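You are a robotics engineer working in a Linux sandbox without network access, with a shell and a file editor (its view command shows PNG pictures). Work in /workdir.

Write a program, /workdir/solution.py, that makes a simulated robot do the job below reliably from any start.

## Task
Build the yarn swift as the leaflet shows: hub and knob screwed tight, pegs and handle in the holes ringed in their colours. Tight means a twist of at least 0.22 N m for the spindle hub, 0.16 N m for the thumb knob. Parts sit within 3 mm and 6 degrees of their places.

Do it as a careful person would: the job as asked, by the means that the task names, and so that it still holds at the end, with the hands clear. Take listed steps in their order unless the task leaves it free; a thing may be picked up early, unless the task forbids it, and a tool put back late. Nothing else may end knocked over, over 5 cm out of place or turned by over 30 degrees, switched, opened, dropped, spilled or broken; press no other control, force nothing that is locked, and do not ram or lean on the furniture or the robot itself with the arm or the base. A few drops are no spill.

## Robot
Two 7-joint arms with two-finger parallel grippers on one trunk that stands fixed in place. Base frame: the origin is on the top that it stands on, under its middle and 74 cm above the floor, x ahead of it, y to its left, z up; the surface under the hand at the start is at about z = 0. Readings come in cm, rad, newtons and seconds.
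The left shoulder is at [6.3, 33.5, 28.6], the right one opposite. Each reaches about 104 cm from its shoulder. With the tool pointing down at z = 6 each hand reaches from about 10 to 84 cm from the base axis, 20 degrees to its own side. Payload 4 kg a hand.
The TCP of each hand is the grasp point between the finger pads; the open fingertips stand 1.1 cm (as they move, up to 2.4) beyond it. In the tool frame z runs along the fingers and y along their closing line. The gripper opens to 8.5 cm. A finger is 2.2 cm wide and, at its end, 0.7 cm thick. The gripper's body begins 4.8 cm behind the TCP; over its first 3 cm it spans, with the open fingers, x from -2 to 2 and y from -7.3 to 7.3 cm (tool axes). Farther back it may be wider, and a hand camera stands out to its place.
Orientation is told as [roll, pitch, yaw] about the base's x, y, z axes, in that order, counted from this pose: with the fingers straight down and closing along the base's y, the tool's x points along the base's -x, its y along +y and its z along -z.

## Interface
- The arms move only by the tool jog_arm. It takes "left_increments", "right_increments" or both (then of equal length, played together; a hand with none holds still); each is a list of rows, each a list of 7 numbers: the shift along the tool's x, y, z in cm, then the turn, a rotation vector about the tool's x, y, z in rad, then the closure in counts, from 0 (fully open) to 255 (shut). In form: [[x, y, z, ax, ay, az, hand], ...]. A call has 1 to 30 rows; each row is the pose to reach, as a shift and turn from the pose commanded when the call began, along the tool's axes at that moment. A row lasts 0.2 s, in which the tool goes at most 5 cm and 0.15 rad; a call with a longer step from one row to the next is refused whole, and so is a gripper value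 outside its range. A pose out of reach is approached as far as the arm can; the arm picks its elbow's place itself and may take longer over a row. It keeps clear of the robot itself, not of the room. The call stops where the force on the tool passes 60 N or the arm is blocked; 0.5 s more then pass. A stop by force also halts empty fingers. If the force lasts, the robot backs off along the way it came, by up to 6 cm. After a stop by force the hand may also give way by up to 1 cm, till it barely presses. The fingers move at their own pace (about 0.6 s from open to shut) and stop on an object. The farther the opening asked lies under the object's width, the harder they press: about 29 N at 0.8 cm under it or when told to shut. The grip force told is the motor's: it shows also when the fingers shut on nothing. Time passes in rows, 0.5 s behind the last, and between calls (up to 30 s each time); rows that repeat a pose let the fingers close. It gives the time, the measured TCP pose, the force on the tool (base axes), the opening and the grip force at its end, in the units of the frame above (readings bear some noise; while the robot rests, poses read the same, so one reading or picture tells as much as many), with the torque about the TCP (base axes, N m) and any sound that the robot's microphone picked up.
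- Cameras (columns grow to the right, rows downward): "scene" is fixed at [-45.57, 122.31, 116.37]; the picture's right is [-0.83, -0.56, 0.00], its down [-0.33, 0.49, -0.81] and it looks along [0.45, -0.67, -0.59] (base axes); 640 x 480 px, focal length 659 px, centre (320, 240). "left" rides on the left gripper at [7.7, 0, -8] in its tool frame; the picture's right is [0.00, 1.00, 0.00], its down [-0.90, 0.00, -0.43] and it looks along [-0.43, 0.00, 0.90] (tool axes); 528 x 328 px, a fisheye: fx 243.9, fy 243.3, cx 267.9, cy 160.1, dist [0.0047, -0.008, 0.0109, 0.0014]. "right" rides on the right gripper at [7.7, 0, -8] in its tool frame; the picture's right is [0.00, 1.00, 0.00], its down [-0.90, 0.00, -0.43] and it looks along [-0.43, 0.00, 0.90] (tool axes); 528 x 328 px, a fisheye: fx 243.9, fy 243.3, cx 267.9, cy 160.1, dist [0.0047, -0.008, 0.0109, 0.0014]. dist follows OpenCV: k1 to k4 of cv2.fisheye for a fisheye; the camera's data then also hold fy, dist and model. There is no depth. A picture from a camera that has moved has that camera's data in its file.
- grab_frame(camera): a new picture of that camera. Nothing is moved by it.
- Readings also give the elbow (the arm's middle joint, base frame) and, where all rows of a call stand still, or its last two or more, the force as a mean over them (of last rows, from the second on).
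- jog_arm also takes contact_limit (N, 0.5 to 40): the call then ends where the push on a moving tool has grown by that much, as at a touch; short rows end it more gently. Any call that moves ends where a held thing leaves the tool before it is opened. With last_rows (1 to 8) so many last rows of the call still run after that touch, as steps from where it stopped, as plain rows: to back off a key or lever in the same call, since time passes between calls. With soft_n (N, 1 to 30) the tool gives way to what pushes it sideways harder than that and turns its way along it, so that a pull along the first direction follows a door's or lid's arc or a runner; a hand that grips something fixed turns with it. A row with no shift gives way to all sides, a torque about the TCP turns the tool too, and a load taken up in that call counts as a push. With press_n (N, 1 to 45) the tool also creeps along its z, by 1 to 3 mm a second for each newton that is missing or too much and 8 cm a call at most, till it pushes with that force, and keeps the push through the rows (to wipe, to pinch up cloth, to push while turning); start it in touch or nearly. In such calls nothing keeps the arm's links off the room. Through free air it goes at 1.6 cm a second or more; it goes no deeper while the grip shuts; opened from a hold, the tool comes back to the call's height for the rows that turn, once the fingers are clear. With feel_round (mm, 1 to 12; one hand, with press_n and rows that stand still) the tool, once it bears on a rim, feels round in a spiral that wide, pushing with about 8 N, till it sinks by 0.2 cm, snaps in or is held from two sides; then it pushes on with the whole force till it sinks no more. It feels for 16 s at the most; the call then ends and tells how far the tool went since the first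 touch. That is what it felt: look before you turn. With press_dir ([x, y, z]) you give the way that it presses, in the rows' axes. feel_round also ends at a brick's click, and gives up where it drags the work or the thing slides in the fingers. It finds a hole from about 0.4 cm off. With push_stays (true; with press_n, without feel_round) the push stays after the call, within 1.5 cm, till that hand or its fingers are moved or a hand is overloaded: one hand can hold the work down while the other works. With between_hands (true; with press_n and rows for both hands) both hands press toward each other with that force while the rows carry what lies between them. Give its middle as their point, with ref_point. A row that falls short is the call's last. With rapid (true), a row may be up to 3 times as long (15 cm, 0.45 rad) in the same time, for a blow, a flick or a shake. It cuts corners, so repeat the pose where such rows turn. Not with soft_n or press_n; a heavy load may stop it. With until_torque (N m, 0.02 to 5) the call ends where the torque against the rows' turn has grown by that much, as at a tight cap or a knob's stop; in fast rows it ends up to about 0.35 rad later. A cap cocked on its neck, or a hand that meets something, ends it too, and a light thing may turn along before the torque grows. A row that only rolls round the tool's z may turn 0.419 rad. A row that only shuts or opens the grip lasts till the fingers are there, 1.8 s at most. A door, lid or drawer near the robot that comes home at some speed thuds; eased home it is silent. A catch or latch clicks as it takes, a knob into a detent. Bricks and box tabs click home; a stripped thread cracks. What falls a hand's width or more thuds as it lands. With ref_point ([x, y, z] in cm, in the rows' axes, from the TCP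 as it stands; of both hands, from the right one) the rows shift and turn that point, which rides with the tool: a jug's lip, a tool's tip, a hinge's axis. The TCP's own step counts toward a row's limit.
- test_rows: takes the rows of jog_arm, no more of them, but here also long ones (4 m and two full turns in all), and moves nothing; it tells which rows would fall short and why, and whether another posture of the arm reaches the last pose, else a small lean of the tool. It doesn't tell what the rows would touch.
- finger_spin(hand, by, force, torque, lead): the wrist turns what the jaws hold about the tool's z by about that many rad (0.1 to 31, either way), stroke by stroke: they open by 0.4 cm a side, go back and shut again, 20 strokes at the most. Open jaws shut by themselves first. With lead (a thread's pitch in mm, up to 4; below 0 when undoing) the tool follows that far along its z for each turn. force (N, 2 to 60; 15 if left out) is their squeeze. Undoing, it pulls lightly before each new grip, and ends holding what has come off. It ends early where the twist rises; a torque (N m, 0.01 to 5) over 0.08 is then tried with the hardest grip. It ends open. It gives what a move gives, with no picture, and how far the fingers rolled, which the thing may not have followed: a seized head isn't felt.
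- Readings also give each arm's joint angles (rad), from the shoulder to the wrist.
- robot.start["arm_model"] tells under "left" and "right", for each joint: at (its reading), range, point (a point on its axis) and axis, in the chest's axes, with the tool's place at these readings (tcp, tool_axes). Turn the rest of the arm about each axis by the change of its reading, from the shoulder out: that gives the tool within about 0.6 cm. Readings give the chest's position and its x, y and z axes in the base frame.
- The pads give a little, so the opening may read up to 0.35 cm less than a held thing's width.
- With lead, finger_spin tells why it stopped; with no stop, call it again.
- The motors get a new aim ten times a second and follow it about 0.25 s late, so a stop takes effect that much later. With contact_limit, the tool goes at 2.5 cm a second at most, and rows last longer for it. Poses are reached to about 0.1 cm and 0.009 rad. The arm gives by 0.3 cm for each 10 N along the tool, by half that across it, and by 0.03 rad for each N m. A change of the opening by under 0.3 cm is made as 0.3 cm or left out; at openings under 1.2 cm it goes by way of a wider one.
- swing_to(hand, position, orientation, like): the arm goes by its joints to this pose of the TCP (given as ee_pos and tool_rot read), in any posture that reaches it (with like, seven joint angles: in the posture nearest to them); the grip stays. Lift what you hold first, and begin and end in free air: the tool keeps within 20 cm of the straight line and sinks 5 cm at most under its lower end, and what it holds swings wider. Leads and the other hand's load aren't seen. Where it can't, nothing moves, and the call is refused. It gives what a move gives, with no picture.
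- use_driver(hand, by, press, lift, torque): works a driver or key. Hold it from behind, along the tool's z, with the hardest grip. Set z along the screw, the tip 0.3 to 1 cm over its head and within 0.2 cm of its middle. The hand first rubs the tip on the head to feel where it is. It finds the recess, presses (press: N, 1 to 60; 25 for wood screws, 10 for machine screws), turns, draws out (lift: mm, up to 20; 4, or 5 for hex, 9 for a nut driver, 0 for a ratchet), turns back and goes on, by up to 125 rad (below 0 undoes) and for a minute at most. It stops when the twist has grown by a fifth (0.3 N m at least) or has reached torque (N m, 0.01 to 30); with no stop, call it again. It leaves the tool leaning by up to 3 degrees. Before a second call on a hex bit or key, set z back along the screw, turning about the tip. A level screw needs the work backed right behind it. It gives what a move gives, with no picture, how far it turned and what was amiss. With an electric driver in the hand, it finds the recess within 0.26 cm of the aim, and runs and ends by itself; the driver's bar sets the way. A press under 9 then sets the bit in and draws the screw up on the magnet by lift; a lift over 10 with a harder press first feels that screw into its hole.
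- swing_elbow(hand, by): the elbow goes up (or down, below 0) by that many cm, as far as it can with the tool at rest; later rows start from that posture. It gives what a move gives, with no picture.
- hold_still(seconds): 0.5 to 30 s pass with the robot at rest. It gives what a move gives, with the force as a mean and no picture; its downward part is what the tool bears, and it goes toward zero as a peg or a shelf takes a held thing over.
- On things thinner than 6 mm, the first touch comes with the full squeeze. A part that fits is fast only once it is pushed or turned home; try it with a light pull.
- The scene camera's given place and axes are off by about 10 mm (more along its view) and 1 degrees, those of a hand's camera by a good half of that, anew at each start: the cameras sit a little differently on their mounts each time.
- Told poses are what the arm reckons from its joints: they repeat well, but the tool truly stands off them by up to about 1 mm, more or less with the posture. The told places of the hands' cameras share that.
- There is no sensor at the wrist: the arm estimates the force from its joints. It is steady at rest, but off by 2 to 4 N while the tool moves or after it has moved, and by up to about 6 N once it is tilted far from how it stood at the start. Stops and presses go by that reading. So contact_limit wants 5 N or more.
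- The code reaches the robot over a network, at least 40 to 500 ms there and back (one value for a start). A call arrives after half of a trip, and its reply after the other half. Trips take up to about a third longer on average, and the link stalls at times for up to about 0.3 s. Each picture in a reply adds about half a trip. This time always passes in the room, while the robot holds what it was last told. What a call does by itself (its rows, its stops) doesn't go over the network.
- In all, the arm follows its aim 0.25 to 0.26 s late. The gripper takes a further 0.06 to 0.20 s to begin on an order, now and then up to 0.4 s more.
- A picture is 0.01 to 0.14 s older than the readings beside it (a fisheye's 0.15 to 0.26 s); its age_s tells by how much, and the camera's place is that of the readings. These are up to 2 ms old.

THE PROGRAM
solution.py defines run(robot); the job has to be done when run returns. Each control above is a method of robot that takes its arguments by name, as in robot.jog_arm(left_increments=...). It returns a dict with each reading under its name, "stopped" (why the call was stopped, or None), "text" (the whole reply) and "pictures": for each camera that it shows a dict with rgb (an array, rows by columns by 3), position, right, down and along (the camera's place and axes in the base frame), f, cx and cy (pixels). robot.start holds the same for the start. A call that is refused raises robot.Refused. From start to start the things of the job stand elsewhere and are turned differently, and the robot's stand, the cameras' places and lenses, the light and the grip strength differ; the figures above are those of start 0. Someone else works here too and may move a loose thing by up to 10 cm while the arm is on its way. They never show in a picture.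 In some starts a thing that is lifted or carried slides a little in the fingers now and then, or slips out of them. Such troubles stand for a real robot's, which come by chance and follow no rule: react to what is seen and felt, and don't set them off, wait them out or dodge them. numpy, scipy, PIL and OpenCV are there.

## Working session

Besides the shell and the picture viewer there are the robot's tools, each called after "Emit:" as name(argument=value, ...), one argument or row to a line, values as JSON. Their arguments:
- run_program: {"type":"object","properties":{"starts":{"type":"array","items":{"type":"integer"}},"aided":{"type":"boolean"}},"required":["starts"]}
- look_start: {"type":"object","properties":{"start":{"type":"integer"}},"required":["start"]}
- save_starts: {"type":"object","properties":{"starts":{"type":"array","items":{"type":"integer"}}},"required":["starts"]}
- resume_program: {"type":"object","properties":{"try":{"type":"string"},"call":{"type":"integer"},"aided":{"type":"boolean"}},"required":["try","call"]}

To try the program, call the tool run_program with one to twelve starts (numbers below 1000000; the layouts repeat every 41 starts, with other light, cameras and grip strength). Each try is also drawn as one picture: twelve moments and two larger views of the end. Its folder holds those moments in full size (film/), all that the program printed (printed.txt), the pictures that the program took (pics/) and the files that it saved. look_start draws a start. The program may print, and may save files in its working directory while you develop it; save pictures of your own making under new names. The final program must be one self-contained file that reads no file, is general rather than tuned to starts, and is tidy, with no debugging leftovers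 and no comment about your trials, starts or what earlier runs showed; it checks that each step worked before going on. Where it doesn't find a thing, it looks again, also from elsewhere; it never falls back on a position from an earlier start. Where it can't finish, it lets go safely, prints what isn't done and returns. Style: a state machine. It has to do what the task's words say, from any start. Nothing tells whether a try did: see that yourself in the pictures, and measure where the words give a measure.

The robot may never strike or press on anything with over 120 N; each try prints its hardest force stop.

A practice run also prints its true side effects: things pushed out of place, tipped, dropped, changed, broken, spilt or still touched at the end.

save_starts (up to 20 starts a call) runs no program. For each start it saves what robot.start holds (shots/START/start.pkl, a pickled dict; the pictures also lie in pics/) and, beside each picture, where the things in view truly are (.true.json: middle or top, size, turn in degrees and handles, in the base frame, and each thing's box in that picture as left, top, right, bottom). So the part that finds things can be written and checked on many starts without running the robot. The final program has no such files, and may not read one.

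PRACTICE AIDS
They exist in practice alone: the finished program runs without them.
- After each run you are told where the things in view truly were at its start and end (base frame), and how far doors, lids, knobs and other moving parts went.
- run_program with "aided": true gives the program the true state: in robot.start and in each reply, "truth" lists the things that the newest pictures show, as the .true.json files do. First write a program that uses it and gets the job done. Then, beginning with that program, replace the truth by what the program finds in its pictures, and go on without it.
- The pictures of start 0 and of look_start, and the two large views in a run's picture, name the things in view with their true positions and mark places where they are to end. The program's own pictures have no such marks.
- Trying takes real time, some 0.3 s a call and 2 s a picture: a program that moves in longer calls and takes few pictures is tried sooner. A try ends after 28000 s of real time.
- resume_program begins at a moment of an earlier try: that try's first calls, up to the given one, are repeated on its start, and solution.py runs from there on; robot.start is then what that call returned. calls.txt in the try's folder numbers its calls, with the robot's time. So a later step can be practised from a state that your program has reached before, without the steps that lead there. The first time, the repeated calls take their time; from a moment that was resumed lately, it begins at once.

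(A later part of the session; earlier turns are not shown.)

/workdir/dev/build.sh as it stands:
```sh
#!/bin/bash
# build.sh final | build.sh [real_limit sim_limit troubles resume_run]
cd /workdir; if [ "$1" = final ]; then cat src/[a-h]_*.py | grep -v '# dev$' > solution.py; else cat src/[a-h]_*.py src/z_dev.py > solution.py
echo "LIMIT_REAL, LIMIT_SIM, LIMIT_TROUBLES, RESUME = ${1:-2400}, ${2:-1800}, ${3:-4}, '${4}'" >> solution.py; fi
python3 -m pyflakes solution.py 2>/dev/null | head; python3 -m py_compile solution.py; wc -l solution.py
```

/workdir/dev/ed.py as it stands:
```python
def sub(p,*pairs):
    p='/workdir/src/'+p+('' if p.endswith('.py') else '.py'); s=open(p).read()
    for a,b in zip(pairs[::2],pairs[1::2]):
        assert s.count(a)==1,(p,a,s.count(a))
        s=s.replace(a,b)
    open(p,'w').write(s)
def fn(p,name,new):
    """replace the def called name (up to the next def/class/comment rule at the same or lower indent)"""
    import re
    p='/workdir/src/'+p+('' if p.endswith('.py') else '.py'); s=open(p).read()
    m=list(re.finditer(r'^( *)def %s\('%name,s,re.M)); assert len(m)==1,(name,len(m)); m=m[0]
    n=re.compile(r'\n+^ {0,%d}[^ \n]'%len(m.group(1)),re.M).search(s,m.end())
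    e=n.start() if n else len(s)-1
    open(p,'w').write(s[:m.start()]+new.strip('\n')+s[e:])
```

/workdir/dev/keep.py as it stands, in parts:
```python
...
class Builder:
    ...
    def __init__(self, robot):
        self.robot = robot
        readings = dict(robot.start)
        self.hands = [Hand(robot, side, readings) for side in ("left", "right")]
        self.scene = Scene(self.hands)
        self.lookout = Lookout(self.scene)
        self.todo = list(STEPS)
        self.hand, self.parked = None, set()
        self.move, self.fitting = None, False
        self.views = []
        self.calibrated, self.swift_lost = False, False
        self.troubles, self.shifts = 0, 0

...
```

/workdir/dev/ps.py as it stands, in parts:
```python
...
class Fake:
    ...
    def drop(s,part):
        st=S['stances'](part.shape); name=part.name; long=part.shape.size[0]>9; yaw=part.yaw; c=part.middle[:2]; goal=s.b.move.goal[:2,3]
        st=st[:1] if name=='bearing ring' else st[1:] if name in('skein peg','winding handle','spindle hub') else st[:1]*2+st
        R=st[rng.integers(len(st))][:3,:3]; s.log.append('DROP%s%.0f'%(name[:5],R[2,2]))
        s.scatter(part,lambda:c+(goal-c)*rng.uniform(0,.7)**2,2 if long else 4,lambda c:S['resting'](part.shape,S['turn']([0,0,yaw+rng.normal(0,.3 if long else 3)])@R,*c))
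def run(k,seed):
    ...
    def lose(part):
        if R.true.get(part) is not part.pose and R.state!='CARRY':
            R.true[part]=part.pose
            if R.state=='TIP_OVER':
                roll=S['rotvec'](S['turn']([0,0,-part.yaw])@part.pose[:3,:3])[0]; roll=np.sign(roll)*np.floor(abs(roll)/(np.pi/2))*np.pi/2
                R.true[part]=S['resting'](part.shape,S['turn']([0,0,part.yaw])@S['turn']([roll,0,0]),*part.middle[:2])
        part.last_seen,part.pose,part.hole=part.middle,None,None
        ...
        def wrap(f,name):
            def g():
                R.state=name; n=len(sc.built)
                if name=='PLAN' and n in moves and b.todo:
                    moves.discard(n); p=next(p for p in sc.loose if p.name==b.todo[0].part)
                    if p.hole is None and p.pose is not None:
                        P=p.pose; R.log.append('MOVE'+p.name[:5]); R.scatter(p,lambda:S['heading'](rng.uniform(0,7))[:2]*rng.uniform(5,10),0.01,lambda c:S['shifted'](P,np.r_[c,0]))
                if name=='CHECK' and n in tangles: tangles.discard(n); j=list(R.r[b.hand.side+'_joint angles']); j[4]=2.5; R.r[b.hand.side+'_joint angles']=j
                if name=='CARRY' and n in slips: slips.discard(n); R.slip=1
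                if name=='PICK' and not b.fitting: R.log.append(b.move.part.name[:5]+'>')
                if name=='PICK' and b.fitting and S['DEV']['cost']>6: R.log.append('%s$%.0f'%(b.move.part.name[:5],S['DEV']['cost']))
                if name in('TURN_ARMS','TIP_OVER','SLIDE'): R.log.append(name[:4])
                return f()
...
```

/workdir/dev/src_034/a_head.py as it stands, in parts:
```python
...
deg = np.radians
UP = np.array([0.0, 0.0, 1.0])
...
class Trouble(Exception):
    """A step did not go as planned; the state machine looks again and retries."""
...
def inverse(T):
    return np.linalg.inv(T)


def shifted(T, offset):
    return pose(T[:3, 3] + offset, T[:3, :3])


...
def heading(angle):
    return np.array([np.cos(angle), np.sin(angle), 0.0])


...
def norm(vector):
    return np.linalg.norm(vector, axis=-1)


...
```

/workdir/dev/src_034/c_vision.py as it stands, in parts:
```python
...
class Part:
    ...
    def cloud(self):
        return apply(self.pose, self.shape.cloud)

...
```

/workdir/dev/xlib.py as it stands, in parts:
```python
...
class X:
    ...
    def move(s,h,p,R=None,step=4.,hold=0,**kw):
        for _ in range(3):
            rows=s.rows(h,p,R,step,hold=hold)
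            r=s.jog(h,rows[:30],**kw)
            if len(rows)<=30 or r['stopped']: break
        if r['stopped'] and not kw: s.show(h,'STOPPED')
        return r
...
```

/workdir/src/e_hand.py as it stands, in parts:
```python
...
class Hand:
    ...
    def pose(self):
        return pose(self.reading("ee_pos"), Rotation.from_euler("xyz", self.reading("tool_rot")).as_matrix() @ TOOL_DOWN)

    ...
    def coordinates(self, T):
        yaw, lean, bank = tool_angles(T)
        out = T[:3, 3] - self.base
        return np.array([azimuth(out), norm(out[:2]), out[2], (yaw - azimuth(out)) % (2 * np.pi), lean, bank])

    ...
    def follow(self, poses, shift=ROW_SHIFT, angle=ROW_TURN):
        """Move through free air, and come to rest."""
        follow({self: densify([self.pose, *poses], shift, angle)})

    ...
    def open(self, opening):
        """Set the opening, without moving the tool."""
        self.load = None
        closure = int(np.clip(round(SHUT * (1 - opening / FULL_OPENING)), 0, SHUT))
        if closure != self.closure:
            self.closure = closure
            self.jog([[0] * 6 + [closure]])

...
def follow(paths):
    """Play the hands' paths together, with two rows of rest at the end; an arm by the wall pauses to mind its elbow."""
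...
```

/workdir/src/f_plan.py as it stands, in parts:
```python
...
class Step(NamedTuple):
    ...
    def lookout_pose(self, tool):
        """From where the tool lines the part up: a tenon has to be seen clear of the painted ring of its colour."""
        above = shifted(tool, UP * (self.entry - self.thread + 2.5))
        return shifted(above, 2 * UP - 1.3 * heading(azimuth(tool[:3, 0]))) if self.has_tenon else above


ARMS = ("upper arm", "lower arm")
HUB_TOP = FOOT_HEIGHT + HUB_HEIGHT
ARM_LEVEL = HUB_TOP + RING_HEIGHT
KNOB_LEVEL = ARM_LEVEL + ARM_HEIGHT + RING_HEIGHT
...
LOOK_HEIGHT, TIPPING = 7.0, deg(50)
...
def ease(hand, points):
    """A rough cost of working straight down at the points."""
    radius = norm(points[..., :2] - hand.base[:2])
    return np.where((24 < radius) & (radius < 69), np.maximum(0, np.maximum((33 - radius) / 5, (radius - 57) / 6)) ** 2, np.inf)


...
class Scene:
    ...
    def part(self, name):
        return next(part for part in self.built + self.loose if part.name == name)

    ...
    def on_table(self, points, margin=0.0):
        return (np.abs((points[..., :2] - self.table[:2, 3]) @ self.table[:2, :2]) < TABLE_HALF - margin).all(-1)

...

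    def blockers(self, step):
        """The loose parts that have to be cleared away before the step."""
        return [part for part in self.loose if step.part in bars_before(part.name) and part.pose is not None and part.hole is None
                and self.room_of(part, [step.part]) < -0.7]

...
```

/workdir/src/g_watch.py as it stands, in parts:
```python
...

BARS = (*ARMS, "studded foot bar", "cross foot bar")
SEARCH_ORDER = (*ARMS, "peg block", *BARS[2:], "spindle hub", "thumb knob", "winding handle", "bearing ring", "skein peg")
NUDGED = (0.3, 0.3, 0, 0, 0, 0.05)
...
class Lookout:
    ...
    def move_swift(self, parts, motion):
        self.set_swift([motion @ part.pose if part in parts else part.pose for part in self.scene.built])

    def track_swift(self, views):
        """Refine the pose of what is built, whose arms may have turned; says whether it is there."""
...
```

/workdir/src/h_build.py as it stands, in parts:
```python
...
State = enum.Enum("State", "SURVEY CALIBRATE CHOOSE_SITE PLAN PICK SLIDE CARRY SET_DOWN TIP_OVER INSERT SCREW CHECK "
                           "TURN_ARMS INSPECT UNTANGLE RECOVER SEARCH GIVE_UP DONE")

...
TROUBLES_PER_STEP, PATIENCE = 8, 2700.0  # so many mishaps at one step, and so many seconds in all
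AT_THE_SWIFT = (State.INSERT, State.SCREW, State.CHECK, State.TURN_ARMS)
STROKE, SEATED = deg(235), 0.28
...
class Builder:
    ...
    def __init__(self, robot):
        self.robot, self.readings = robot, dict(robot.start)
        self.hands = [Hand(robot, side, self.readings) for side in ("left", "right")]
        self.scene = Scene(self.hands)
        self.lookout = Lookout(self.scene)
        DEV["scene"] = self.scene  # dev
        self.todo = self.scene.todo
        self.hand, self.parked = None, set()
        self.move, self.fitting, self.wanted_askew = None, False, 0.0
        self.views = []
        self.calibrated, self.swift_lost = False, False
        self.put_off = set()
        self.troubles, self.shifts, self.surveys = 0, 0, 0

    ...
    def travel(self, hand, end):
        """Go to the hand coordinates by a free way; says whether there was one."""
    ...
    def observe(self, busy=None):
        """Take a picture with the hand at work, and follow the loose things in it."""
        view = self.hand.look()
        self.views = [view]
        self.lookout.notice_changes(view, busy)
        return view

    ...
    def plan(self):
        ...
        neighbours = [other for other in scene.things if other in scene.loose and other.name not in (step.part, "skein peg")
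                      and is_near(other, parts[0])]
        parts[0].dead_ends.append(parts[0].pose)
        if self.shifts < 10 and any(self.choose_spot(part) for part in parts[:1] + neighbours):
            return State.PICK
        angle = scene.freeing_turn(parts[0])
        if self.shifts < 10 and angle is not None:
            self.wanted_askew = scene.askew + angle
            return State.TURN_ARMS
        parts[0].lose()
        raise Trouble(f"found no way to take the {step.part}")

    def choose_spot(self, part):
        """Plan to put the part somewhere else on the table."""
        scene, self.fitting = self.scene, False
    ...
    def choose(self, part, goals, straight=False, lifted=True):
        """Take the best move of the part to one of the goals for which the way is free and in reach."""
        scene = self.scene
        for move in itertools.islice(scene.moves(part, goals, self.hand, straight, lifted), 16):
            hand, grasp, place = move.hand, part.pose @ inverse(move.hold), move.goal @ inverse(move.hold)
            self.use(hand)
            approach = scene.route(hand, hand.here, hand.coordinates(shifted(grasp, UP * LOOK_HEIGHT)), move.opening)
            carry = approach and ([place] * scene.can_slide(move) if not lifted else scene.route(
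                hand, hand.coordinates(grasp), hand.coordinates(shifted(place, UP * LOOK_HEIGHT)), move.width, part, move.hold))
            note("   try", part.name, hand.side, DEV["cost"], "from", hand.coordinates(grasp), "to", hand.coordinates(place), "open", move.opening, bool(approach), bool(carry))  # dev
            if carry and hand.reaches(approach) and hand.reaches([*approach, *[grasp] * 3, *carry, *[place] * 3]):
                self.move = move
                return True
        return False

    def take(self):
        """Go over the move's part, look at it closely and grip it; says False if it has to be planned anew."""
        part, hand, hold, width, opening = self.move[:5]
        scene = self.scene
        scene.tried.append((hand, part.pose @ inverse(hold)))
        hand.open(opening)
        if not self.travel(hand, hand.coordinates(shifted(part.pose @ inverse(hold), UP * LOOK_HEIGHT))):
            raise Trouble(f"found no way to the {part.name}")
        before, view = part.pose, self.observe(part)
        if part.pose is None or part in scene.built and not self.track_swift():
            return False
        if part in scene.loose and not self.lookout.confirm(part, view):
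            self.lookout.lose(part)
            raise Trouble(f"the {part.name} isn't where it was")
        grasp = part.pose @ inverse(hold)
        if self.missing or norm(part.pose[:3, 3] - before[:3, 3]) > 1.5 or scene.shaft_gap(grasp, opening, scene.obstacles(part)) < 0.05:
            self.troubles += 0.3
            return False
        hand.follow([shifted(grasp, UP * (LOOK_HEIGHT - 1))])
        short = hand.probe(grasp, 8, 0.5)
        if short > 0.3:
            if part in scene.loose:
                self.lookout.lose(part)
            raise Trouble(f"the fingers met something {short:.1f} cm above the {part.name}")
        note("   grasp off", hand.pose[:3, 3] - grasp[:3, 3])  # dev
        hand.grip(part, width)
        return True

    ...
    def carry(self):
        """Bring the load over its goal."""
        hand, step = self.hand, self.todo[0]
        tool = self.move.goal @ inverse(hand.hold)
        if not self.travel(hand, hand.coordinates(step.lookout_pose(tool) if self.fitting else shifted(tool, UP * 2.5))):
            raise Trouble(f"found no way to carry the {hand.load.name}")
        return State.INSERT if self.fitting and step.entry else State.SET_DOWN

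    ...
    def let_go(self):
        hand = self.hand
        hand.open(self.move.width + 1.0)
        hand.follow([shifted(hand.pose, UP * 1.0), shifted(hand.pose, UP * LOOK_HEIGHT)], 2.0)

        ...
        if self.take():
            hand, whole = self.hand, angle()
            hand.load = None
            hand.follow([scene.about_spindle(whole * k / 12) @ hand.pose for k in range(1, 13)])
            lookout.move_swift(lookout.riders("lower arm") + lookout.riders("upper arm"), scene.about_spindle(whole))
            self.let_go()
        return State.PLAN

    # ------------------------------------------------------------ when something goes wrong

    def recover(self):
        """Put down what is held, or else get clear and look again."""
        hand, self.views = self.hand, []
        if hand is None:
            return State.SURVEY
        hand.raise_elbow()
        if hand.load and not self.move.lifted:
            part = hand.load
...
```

View /workdir/dev/a.png

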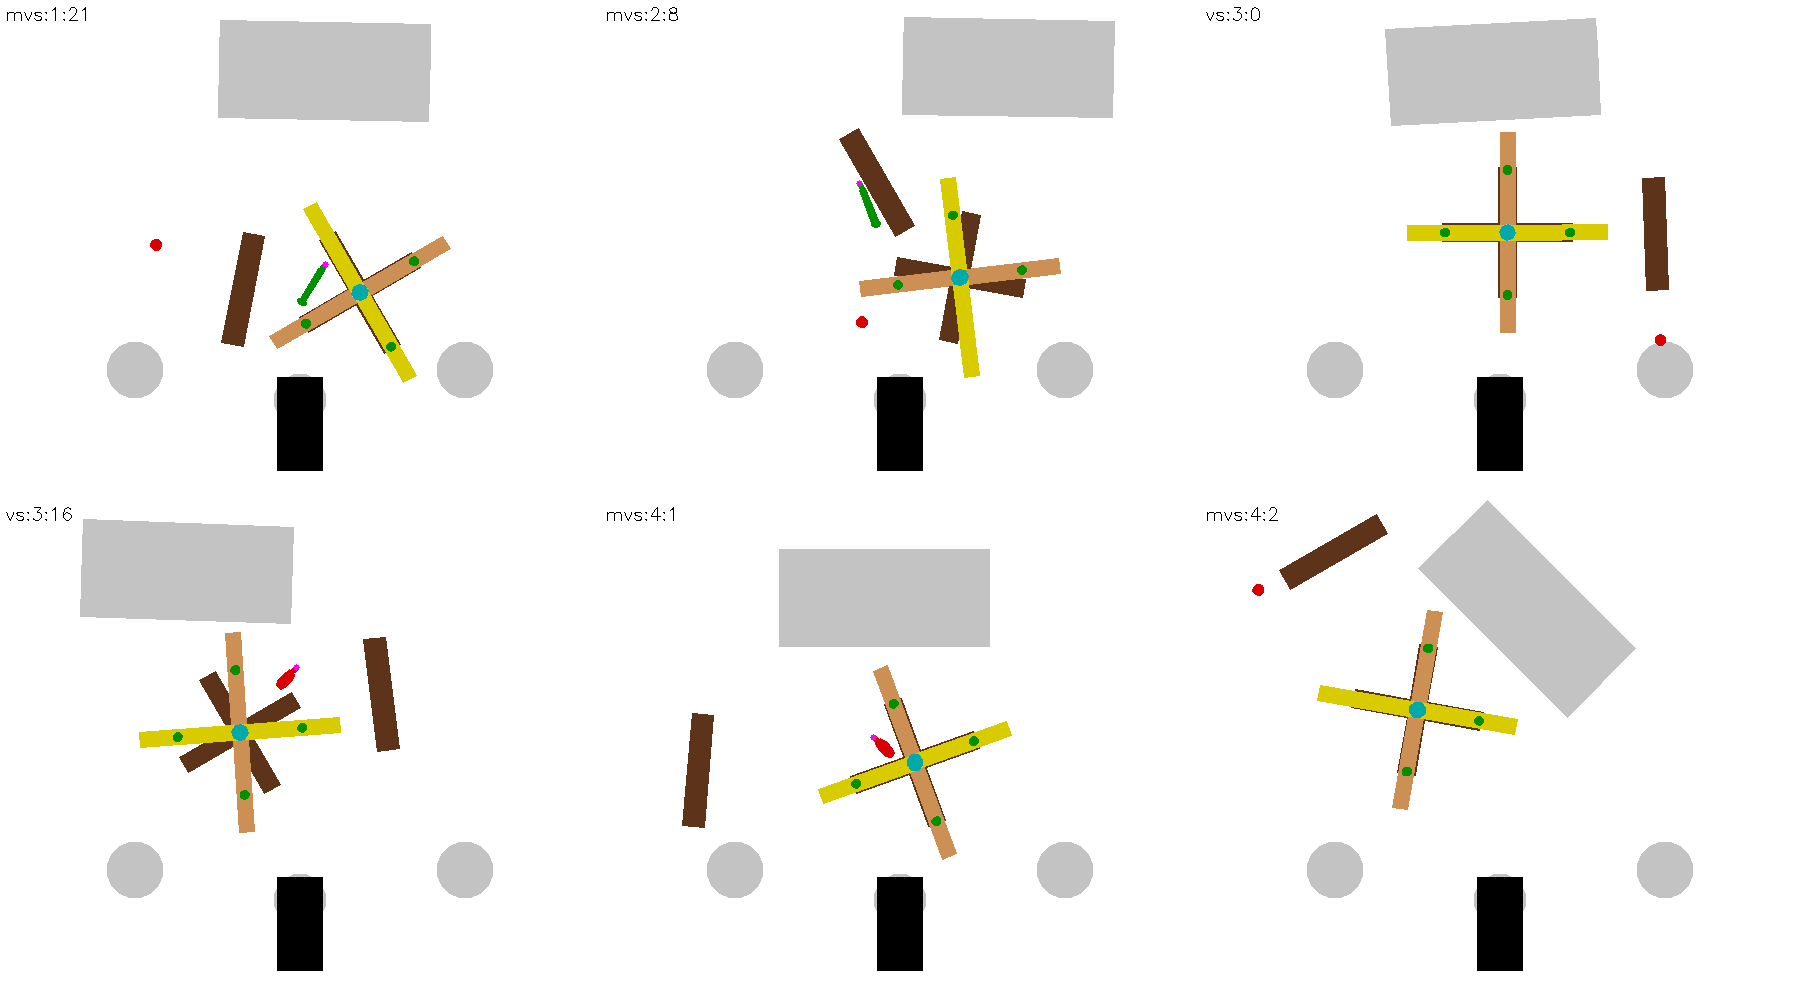

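```bash
cd /workdir/dev; cat > e5.py <<'EOF'
from ed import *
sub('g_watch', '''BARS = (*ARMS, "studded foot bar", "cross foot bar")\n''', '')
sub('f_plan', '''ARMS = ("upper arm", "lower arm")\n''', '''ARMS = ("upper arm", "lower arm")\nBARS = (*ARMS, "studded foot bar", "cross foot bar")\n''',
'''    def blockers(self, step):
''', '''    def freeing_shift(self, part):
        """A shift of the whole swift along the table that takes it away from the part; None if there is none, or no use in it."""
        def room(shift):
            return min(11.0, *(norm((bar.cloud + shift - part.middle)[:, :2]).min() for bar in bars))

        def gap(shift):
            return min(self.gap(bar.shape.boxes, shifted(bar.pose, shift), obstacles) for bar in bars)

        bars, obstacles, options = [bar for bar in self.built if bar.name in BARS], self.obstacles(*self.built), []
        if not bars or part.cloud[:, 2].min() > 1.0:
            return None
        least = min(0.6, gap(np.zeros(3)) - 0.1)
        for angle in deg(np.arange(0, 360, 20)):
            for shift in np.outer(np.arange(1.5, 13, 1.5), heading(angle)):
                site = self.site[:3, 3] + shift
                if gap(shift) < least or not self.on_table(site, 15):
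                    break
                if room(shift) > room(np.zeros(3)) + 2:
                    options.append((norm(shift) / 6 - room(shift) + min(ease(hand, site) for hand in self.hands), shift))
        return min((option for option in options if option[0] < np.inf), key=lambda option: option[0], default=(0, None))[1]

    def blockers(self, step):
''')
sub('h_build',
'"TURN_ARMS INSPECT', '"TURN_ARMS SHIFT_SWIFT INSPECT',
"State.CHECK, State.TURN_ARMS)", "State.CHECK, State.TURN_ARMS, State.SHIFT_SWIFT)",
"        self.move, self.fitting, self.wanted_askew = None, False, 0.0\n", "        self.move, self.fitting = None, False\n        self.wanted_askew, self.wanted_shift = 0.0, None\n",
'''            return State.TURN_ARMS
        parts[0].lose()
''', '''            return State.TURN_ARMS
        self.wanted_shift = scene.freeing_shift(parts[0])
        if self.shifts < 10 and self.wanted_shift is not None:
            return State.SHIFT_SWIFT
        parts[0].lose()
''',
'''    # ------------------------------------------------------------ when something goes wrong
''', '''    def shift_swift(self):
        """Draw the whole swift along the table, away from a part that has fallen into one of its corners."""
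        scene, shift = self.scene, self.wanted_shift
        self.shifts += 1
        if not any(self.choose(bar, [(0.0, shifted(bar.pose, shift))], lifted=False) for bar in scene.built[::-1] if bar.name in BARS):
            raise Trouble("found no way to shift the swift")
        if self.take():
            self.hand.load = None
            self.hand.follow([shifted(self.hand.pose, shift)], 0.4)
            self.lookout.move_swift(scene.built, pose(shift))
            self.let_go()
            self.observe()
            self.track_swift()
        return State.PLAN

    # ------------------------------------------------------------ when something goes wrong
''')
s=open('ps.py').read()
s=s.replace("lambda:c+(goal-c)*rng.uniform(0,.7)**2,","lambda:goal if 'c' in mode else c+(goal-c)*rng.uniform(0,.7)**2,").replace("'TIP_OVER','SLIDE')","'TIP_OVER','SLIDE','SHIFT_SWIFT')")
open('ps.py','w').write(s)
EOF
python3 e5.py; export OMP_NUM_THREADS=1; (sh -c 'python3 ps.py mvs 1 21; python3 ps.py vs 3 16; python3 ps.py mvs 4 1; python3 ps.py sc 1 0 1 3 4 5 6' > o1.txt 2>&1 & sh -c 'python3 ps.py sc 1 7 8 9 10 11 12 13 14 15 16' > o2.txt 2>&1; wait); cat o1.txt o2.txt | cut -c1-250
```

```text
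21 BAD 884s/100 MOVEstudd DROPbeari1 MOVEthumb DROPskein0 SHIF skein> windi$7  {'CARRY: found no way to carry the winding handle': 9, 'Not done: winding handle': 1}
16 OK  791s/25 DROPstudd0 studd> TIP_ spind> MOVEupper MOVEwindi DROPwindi0 TURN SHIF TURN {'TIP_:studd': 5, 'SHIF:windi': 3} 
1 OK  803s/27 thumb> spind> DROPspind0 spind> MOVEupper DROPwindi0 SHIF windi> {'SHIF:windi': 13} 
0 OK  714s/25 spind> thumb> DROPthumb1 DROPskein0 skein>  
1 OK  697s/32 thumb> spind> spind> DROPbeari1 DROPlower1 SHIF  
3 OK  650s/10 spind> DROPlower1 DROPupper1  
4 OK  734s/22 spind> DROPlower0 lower> TIP_ upper> SLID DROPskein0 skein>  
5 OK  780s/25 spind> spind> DROPlower0 lower> TIP_ DROPskein0 TURN TURN  
6 OK  715s/13 spind> DROPspind0 spind> DROPlower1  
7 OK  769s/27 thumb> DROPcross1 spind> DROPskein0 TURN skein> TURN TURN  
8 OK  712s/12 DROPcross1 spind> DROPlower0 lower> TIP_  
9 OK  734s/24 DROPcross1 spind> spind> upper> SLID DROPbeari1 SHIF {'SHIF:beari': 9} 
10 OK  802s/17 DROPstudd-1 studd> TIP_ studd> TIP_ spind> spind> DROPwindi0 windi> {'TIP_:studd': 9} 
11 OK  849s/42 spind> spind> DROPbeari1 TURN beari$11 DROPskein0 TURN skein> TURN  
12 OK  694s/25 DROPcross1 spind> DROPskein0 skein> skein>  
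13 OK  697s/26 thumb> spind> DROPspind0 spind> DROPskein0 skein>  
14 OK  758s/24 spind> DROPthumb1 TURN SHIF DROPwindi0 windi> TURN {'SHIF:thumb': 8} 
15 OK  662s/11 DROPcross1 cross$12 spind> spind> DROPbeari1  
16 OK  762s/14 DROPcross0 cross> TIP_ spind> DROPwindi0 {'TIP_:cross': 4} 
```

```bash
cd /workdir/dev; cat > e6.py <<'EOF'
from ed import *
sub('h_build',
"hand.coordinates(grasp), hand.coordinates(shifted(place, UP * LOOK_HEIGHT)), move.width, part, move.hold))", "hand.coordinates(grasp), hand.coordinates(self.over(place)), move.width, part, move.hold))",
'''    def take(self):
''', '''    def over(self, tool):
        """Where the load is carried before it is lowered to that tool pose."""
        return self.todo[0].lookout_pose(tool) if self.fitting else shifted(tool, UP * 2.5)

    def take(self):
''',
'''        hand, step = self.hand, self.todo[0]
        tool = self.move.goal @ inverse(hand.hold)
        if not self.travel(hand, hand.coordinates(step.lookout_pose(tool) if self.fitting else shifted(tool, UP * 2.5))):
''', '''        hand, step = self.hand, self.todo[0]
        if not self.travel(hand, hand.coordinates(self.over(self.move.goal @ inverse(hand.hold)))):
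''')
EOF
python3 e6.py; export OMP_NUM_THREADS=1; python3 ps.py mvsd 1 21; tail -30 ps.log | cut -c1-200
```

```text
21 OK  723s/34 MOVEstudd DROPbeari1 MOVEthumb DROPskein0 SHIF skein> {'CARR:windi': 5} 
 679.8    | [''] z 5.32 F [0. 0. 0.]
 679.8    grasp off [ 0.  0. -0.]
 680.8    | [''] z 5.32 F [0. 0. 0.]
 682.6    | [''] z 6.82 F [0. 0. 0.]
 682.6 CARRY winding handle
 689.4    | [''] z 36.07 F [0. 0. 0.]
 694.2    | [''] z 18.52 F [0. 0. 0.]
 694.2 INSERT winding handle
 696.4    | [''] z 14.82 F [0. 0. 0.]
 698.0    | [''] z 14.32 F [0. 0. 0.]
 698.0    over [0.  0.  1.6]
 700.2    | [''] z 13.07 F [0. 0. 0.]
 700.2    plugged 0.0 sag 0 [0. 0. 0.] 
 700.2 CHECK winding handle
 701.2    | [''] z 13.07 F [0. 0. 0.]
 703.4    | [''] z 20.07 F [0. 0. 0.]
 703.4 BUILT winding handle
 703.4 PLAN 
 703.4 INSPECT 
 704.4    | [''] z 20.07 F [0. 0. 0.]
 709.0    | [''] z 30.0 F [0. 0. 0.]
 714.0    | [''] z 30.0 F [0. 0. 0.]
 714.0    inspect skein peg 1 1
 714.0    inspect skein peg 1 1
 714.0    inspect skein peg 1 1
 714.0    inspect skein peg 1 1
 714.0    inspect winding handle 1 1
 714.0    askew 0.0
 720.8    | [''] z 33.41 F [0. 0. 0.]
 723.2    | [''] z 34.0 F [0. 0. 0.]
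```

```bash
cd /workdir; dev/build.sh 3000 2700 25; echo "DROPS = 4" >> solution.py; cp -r src dev/src_035; cd dev; export OMP_NUM_THREADS=1; nohup sh -c 'SRC=/workdir/dev/src_035 python3 ps.py n 1; SRC=/workdir/dev/src_035 python3 ps.py msc 2' > ps_a.txt 2>&1 &
```

```text
2595 solution.py
```

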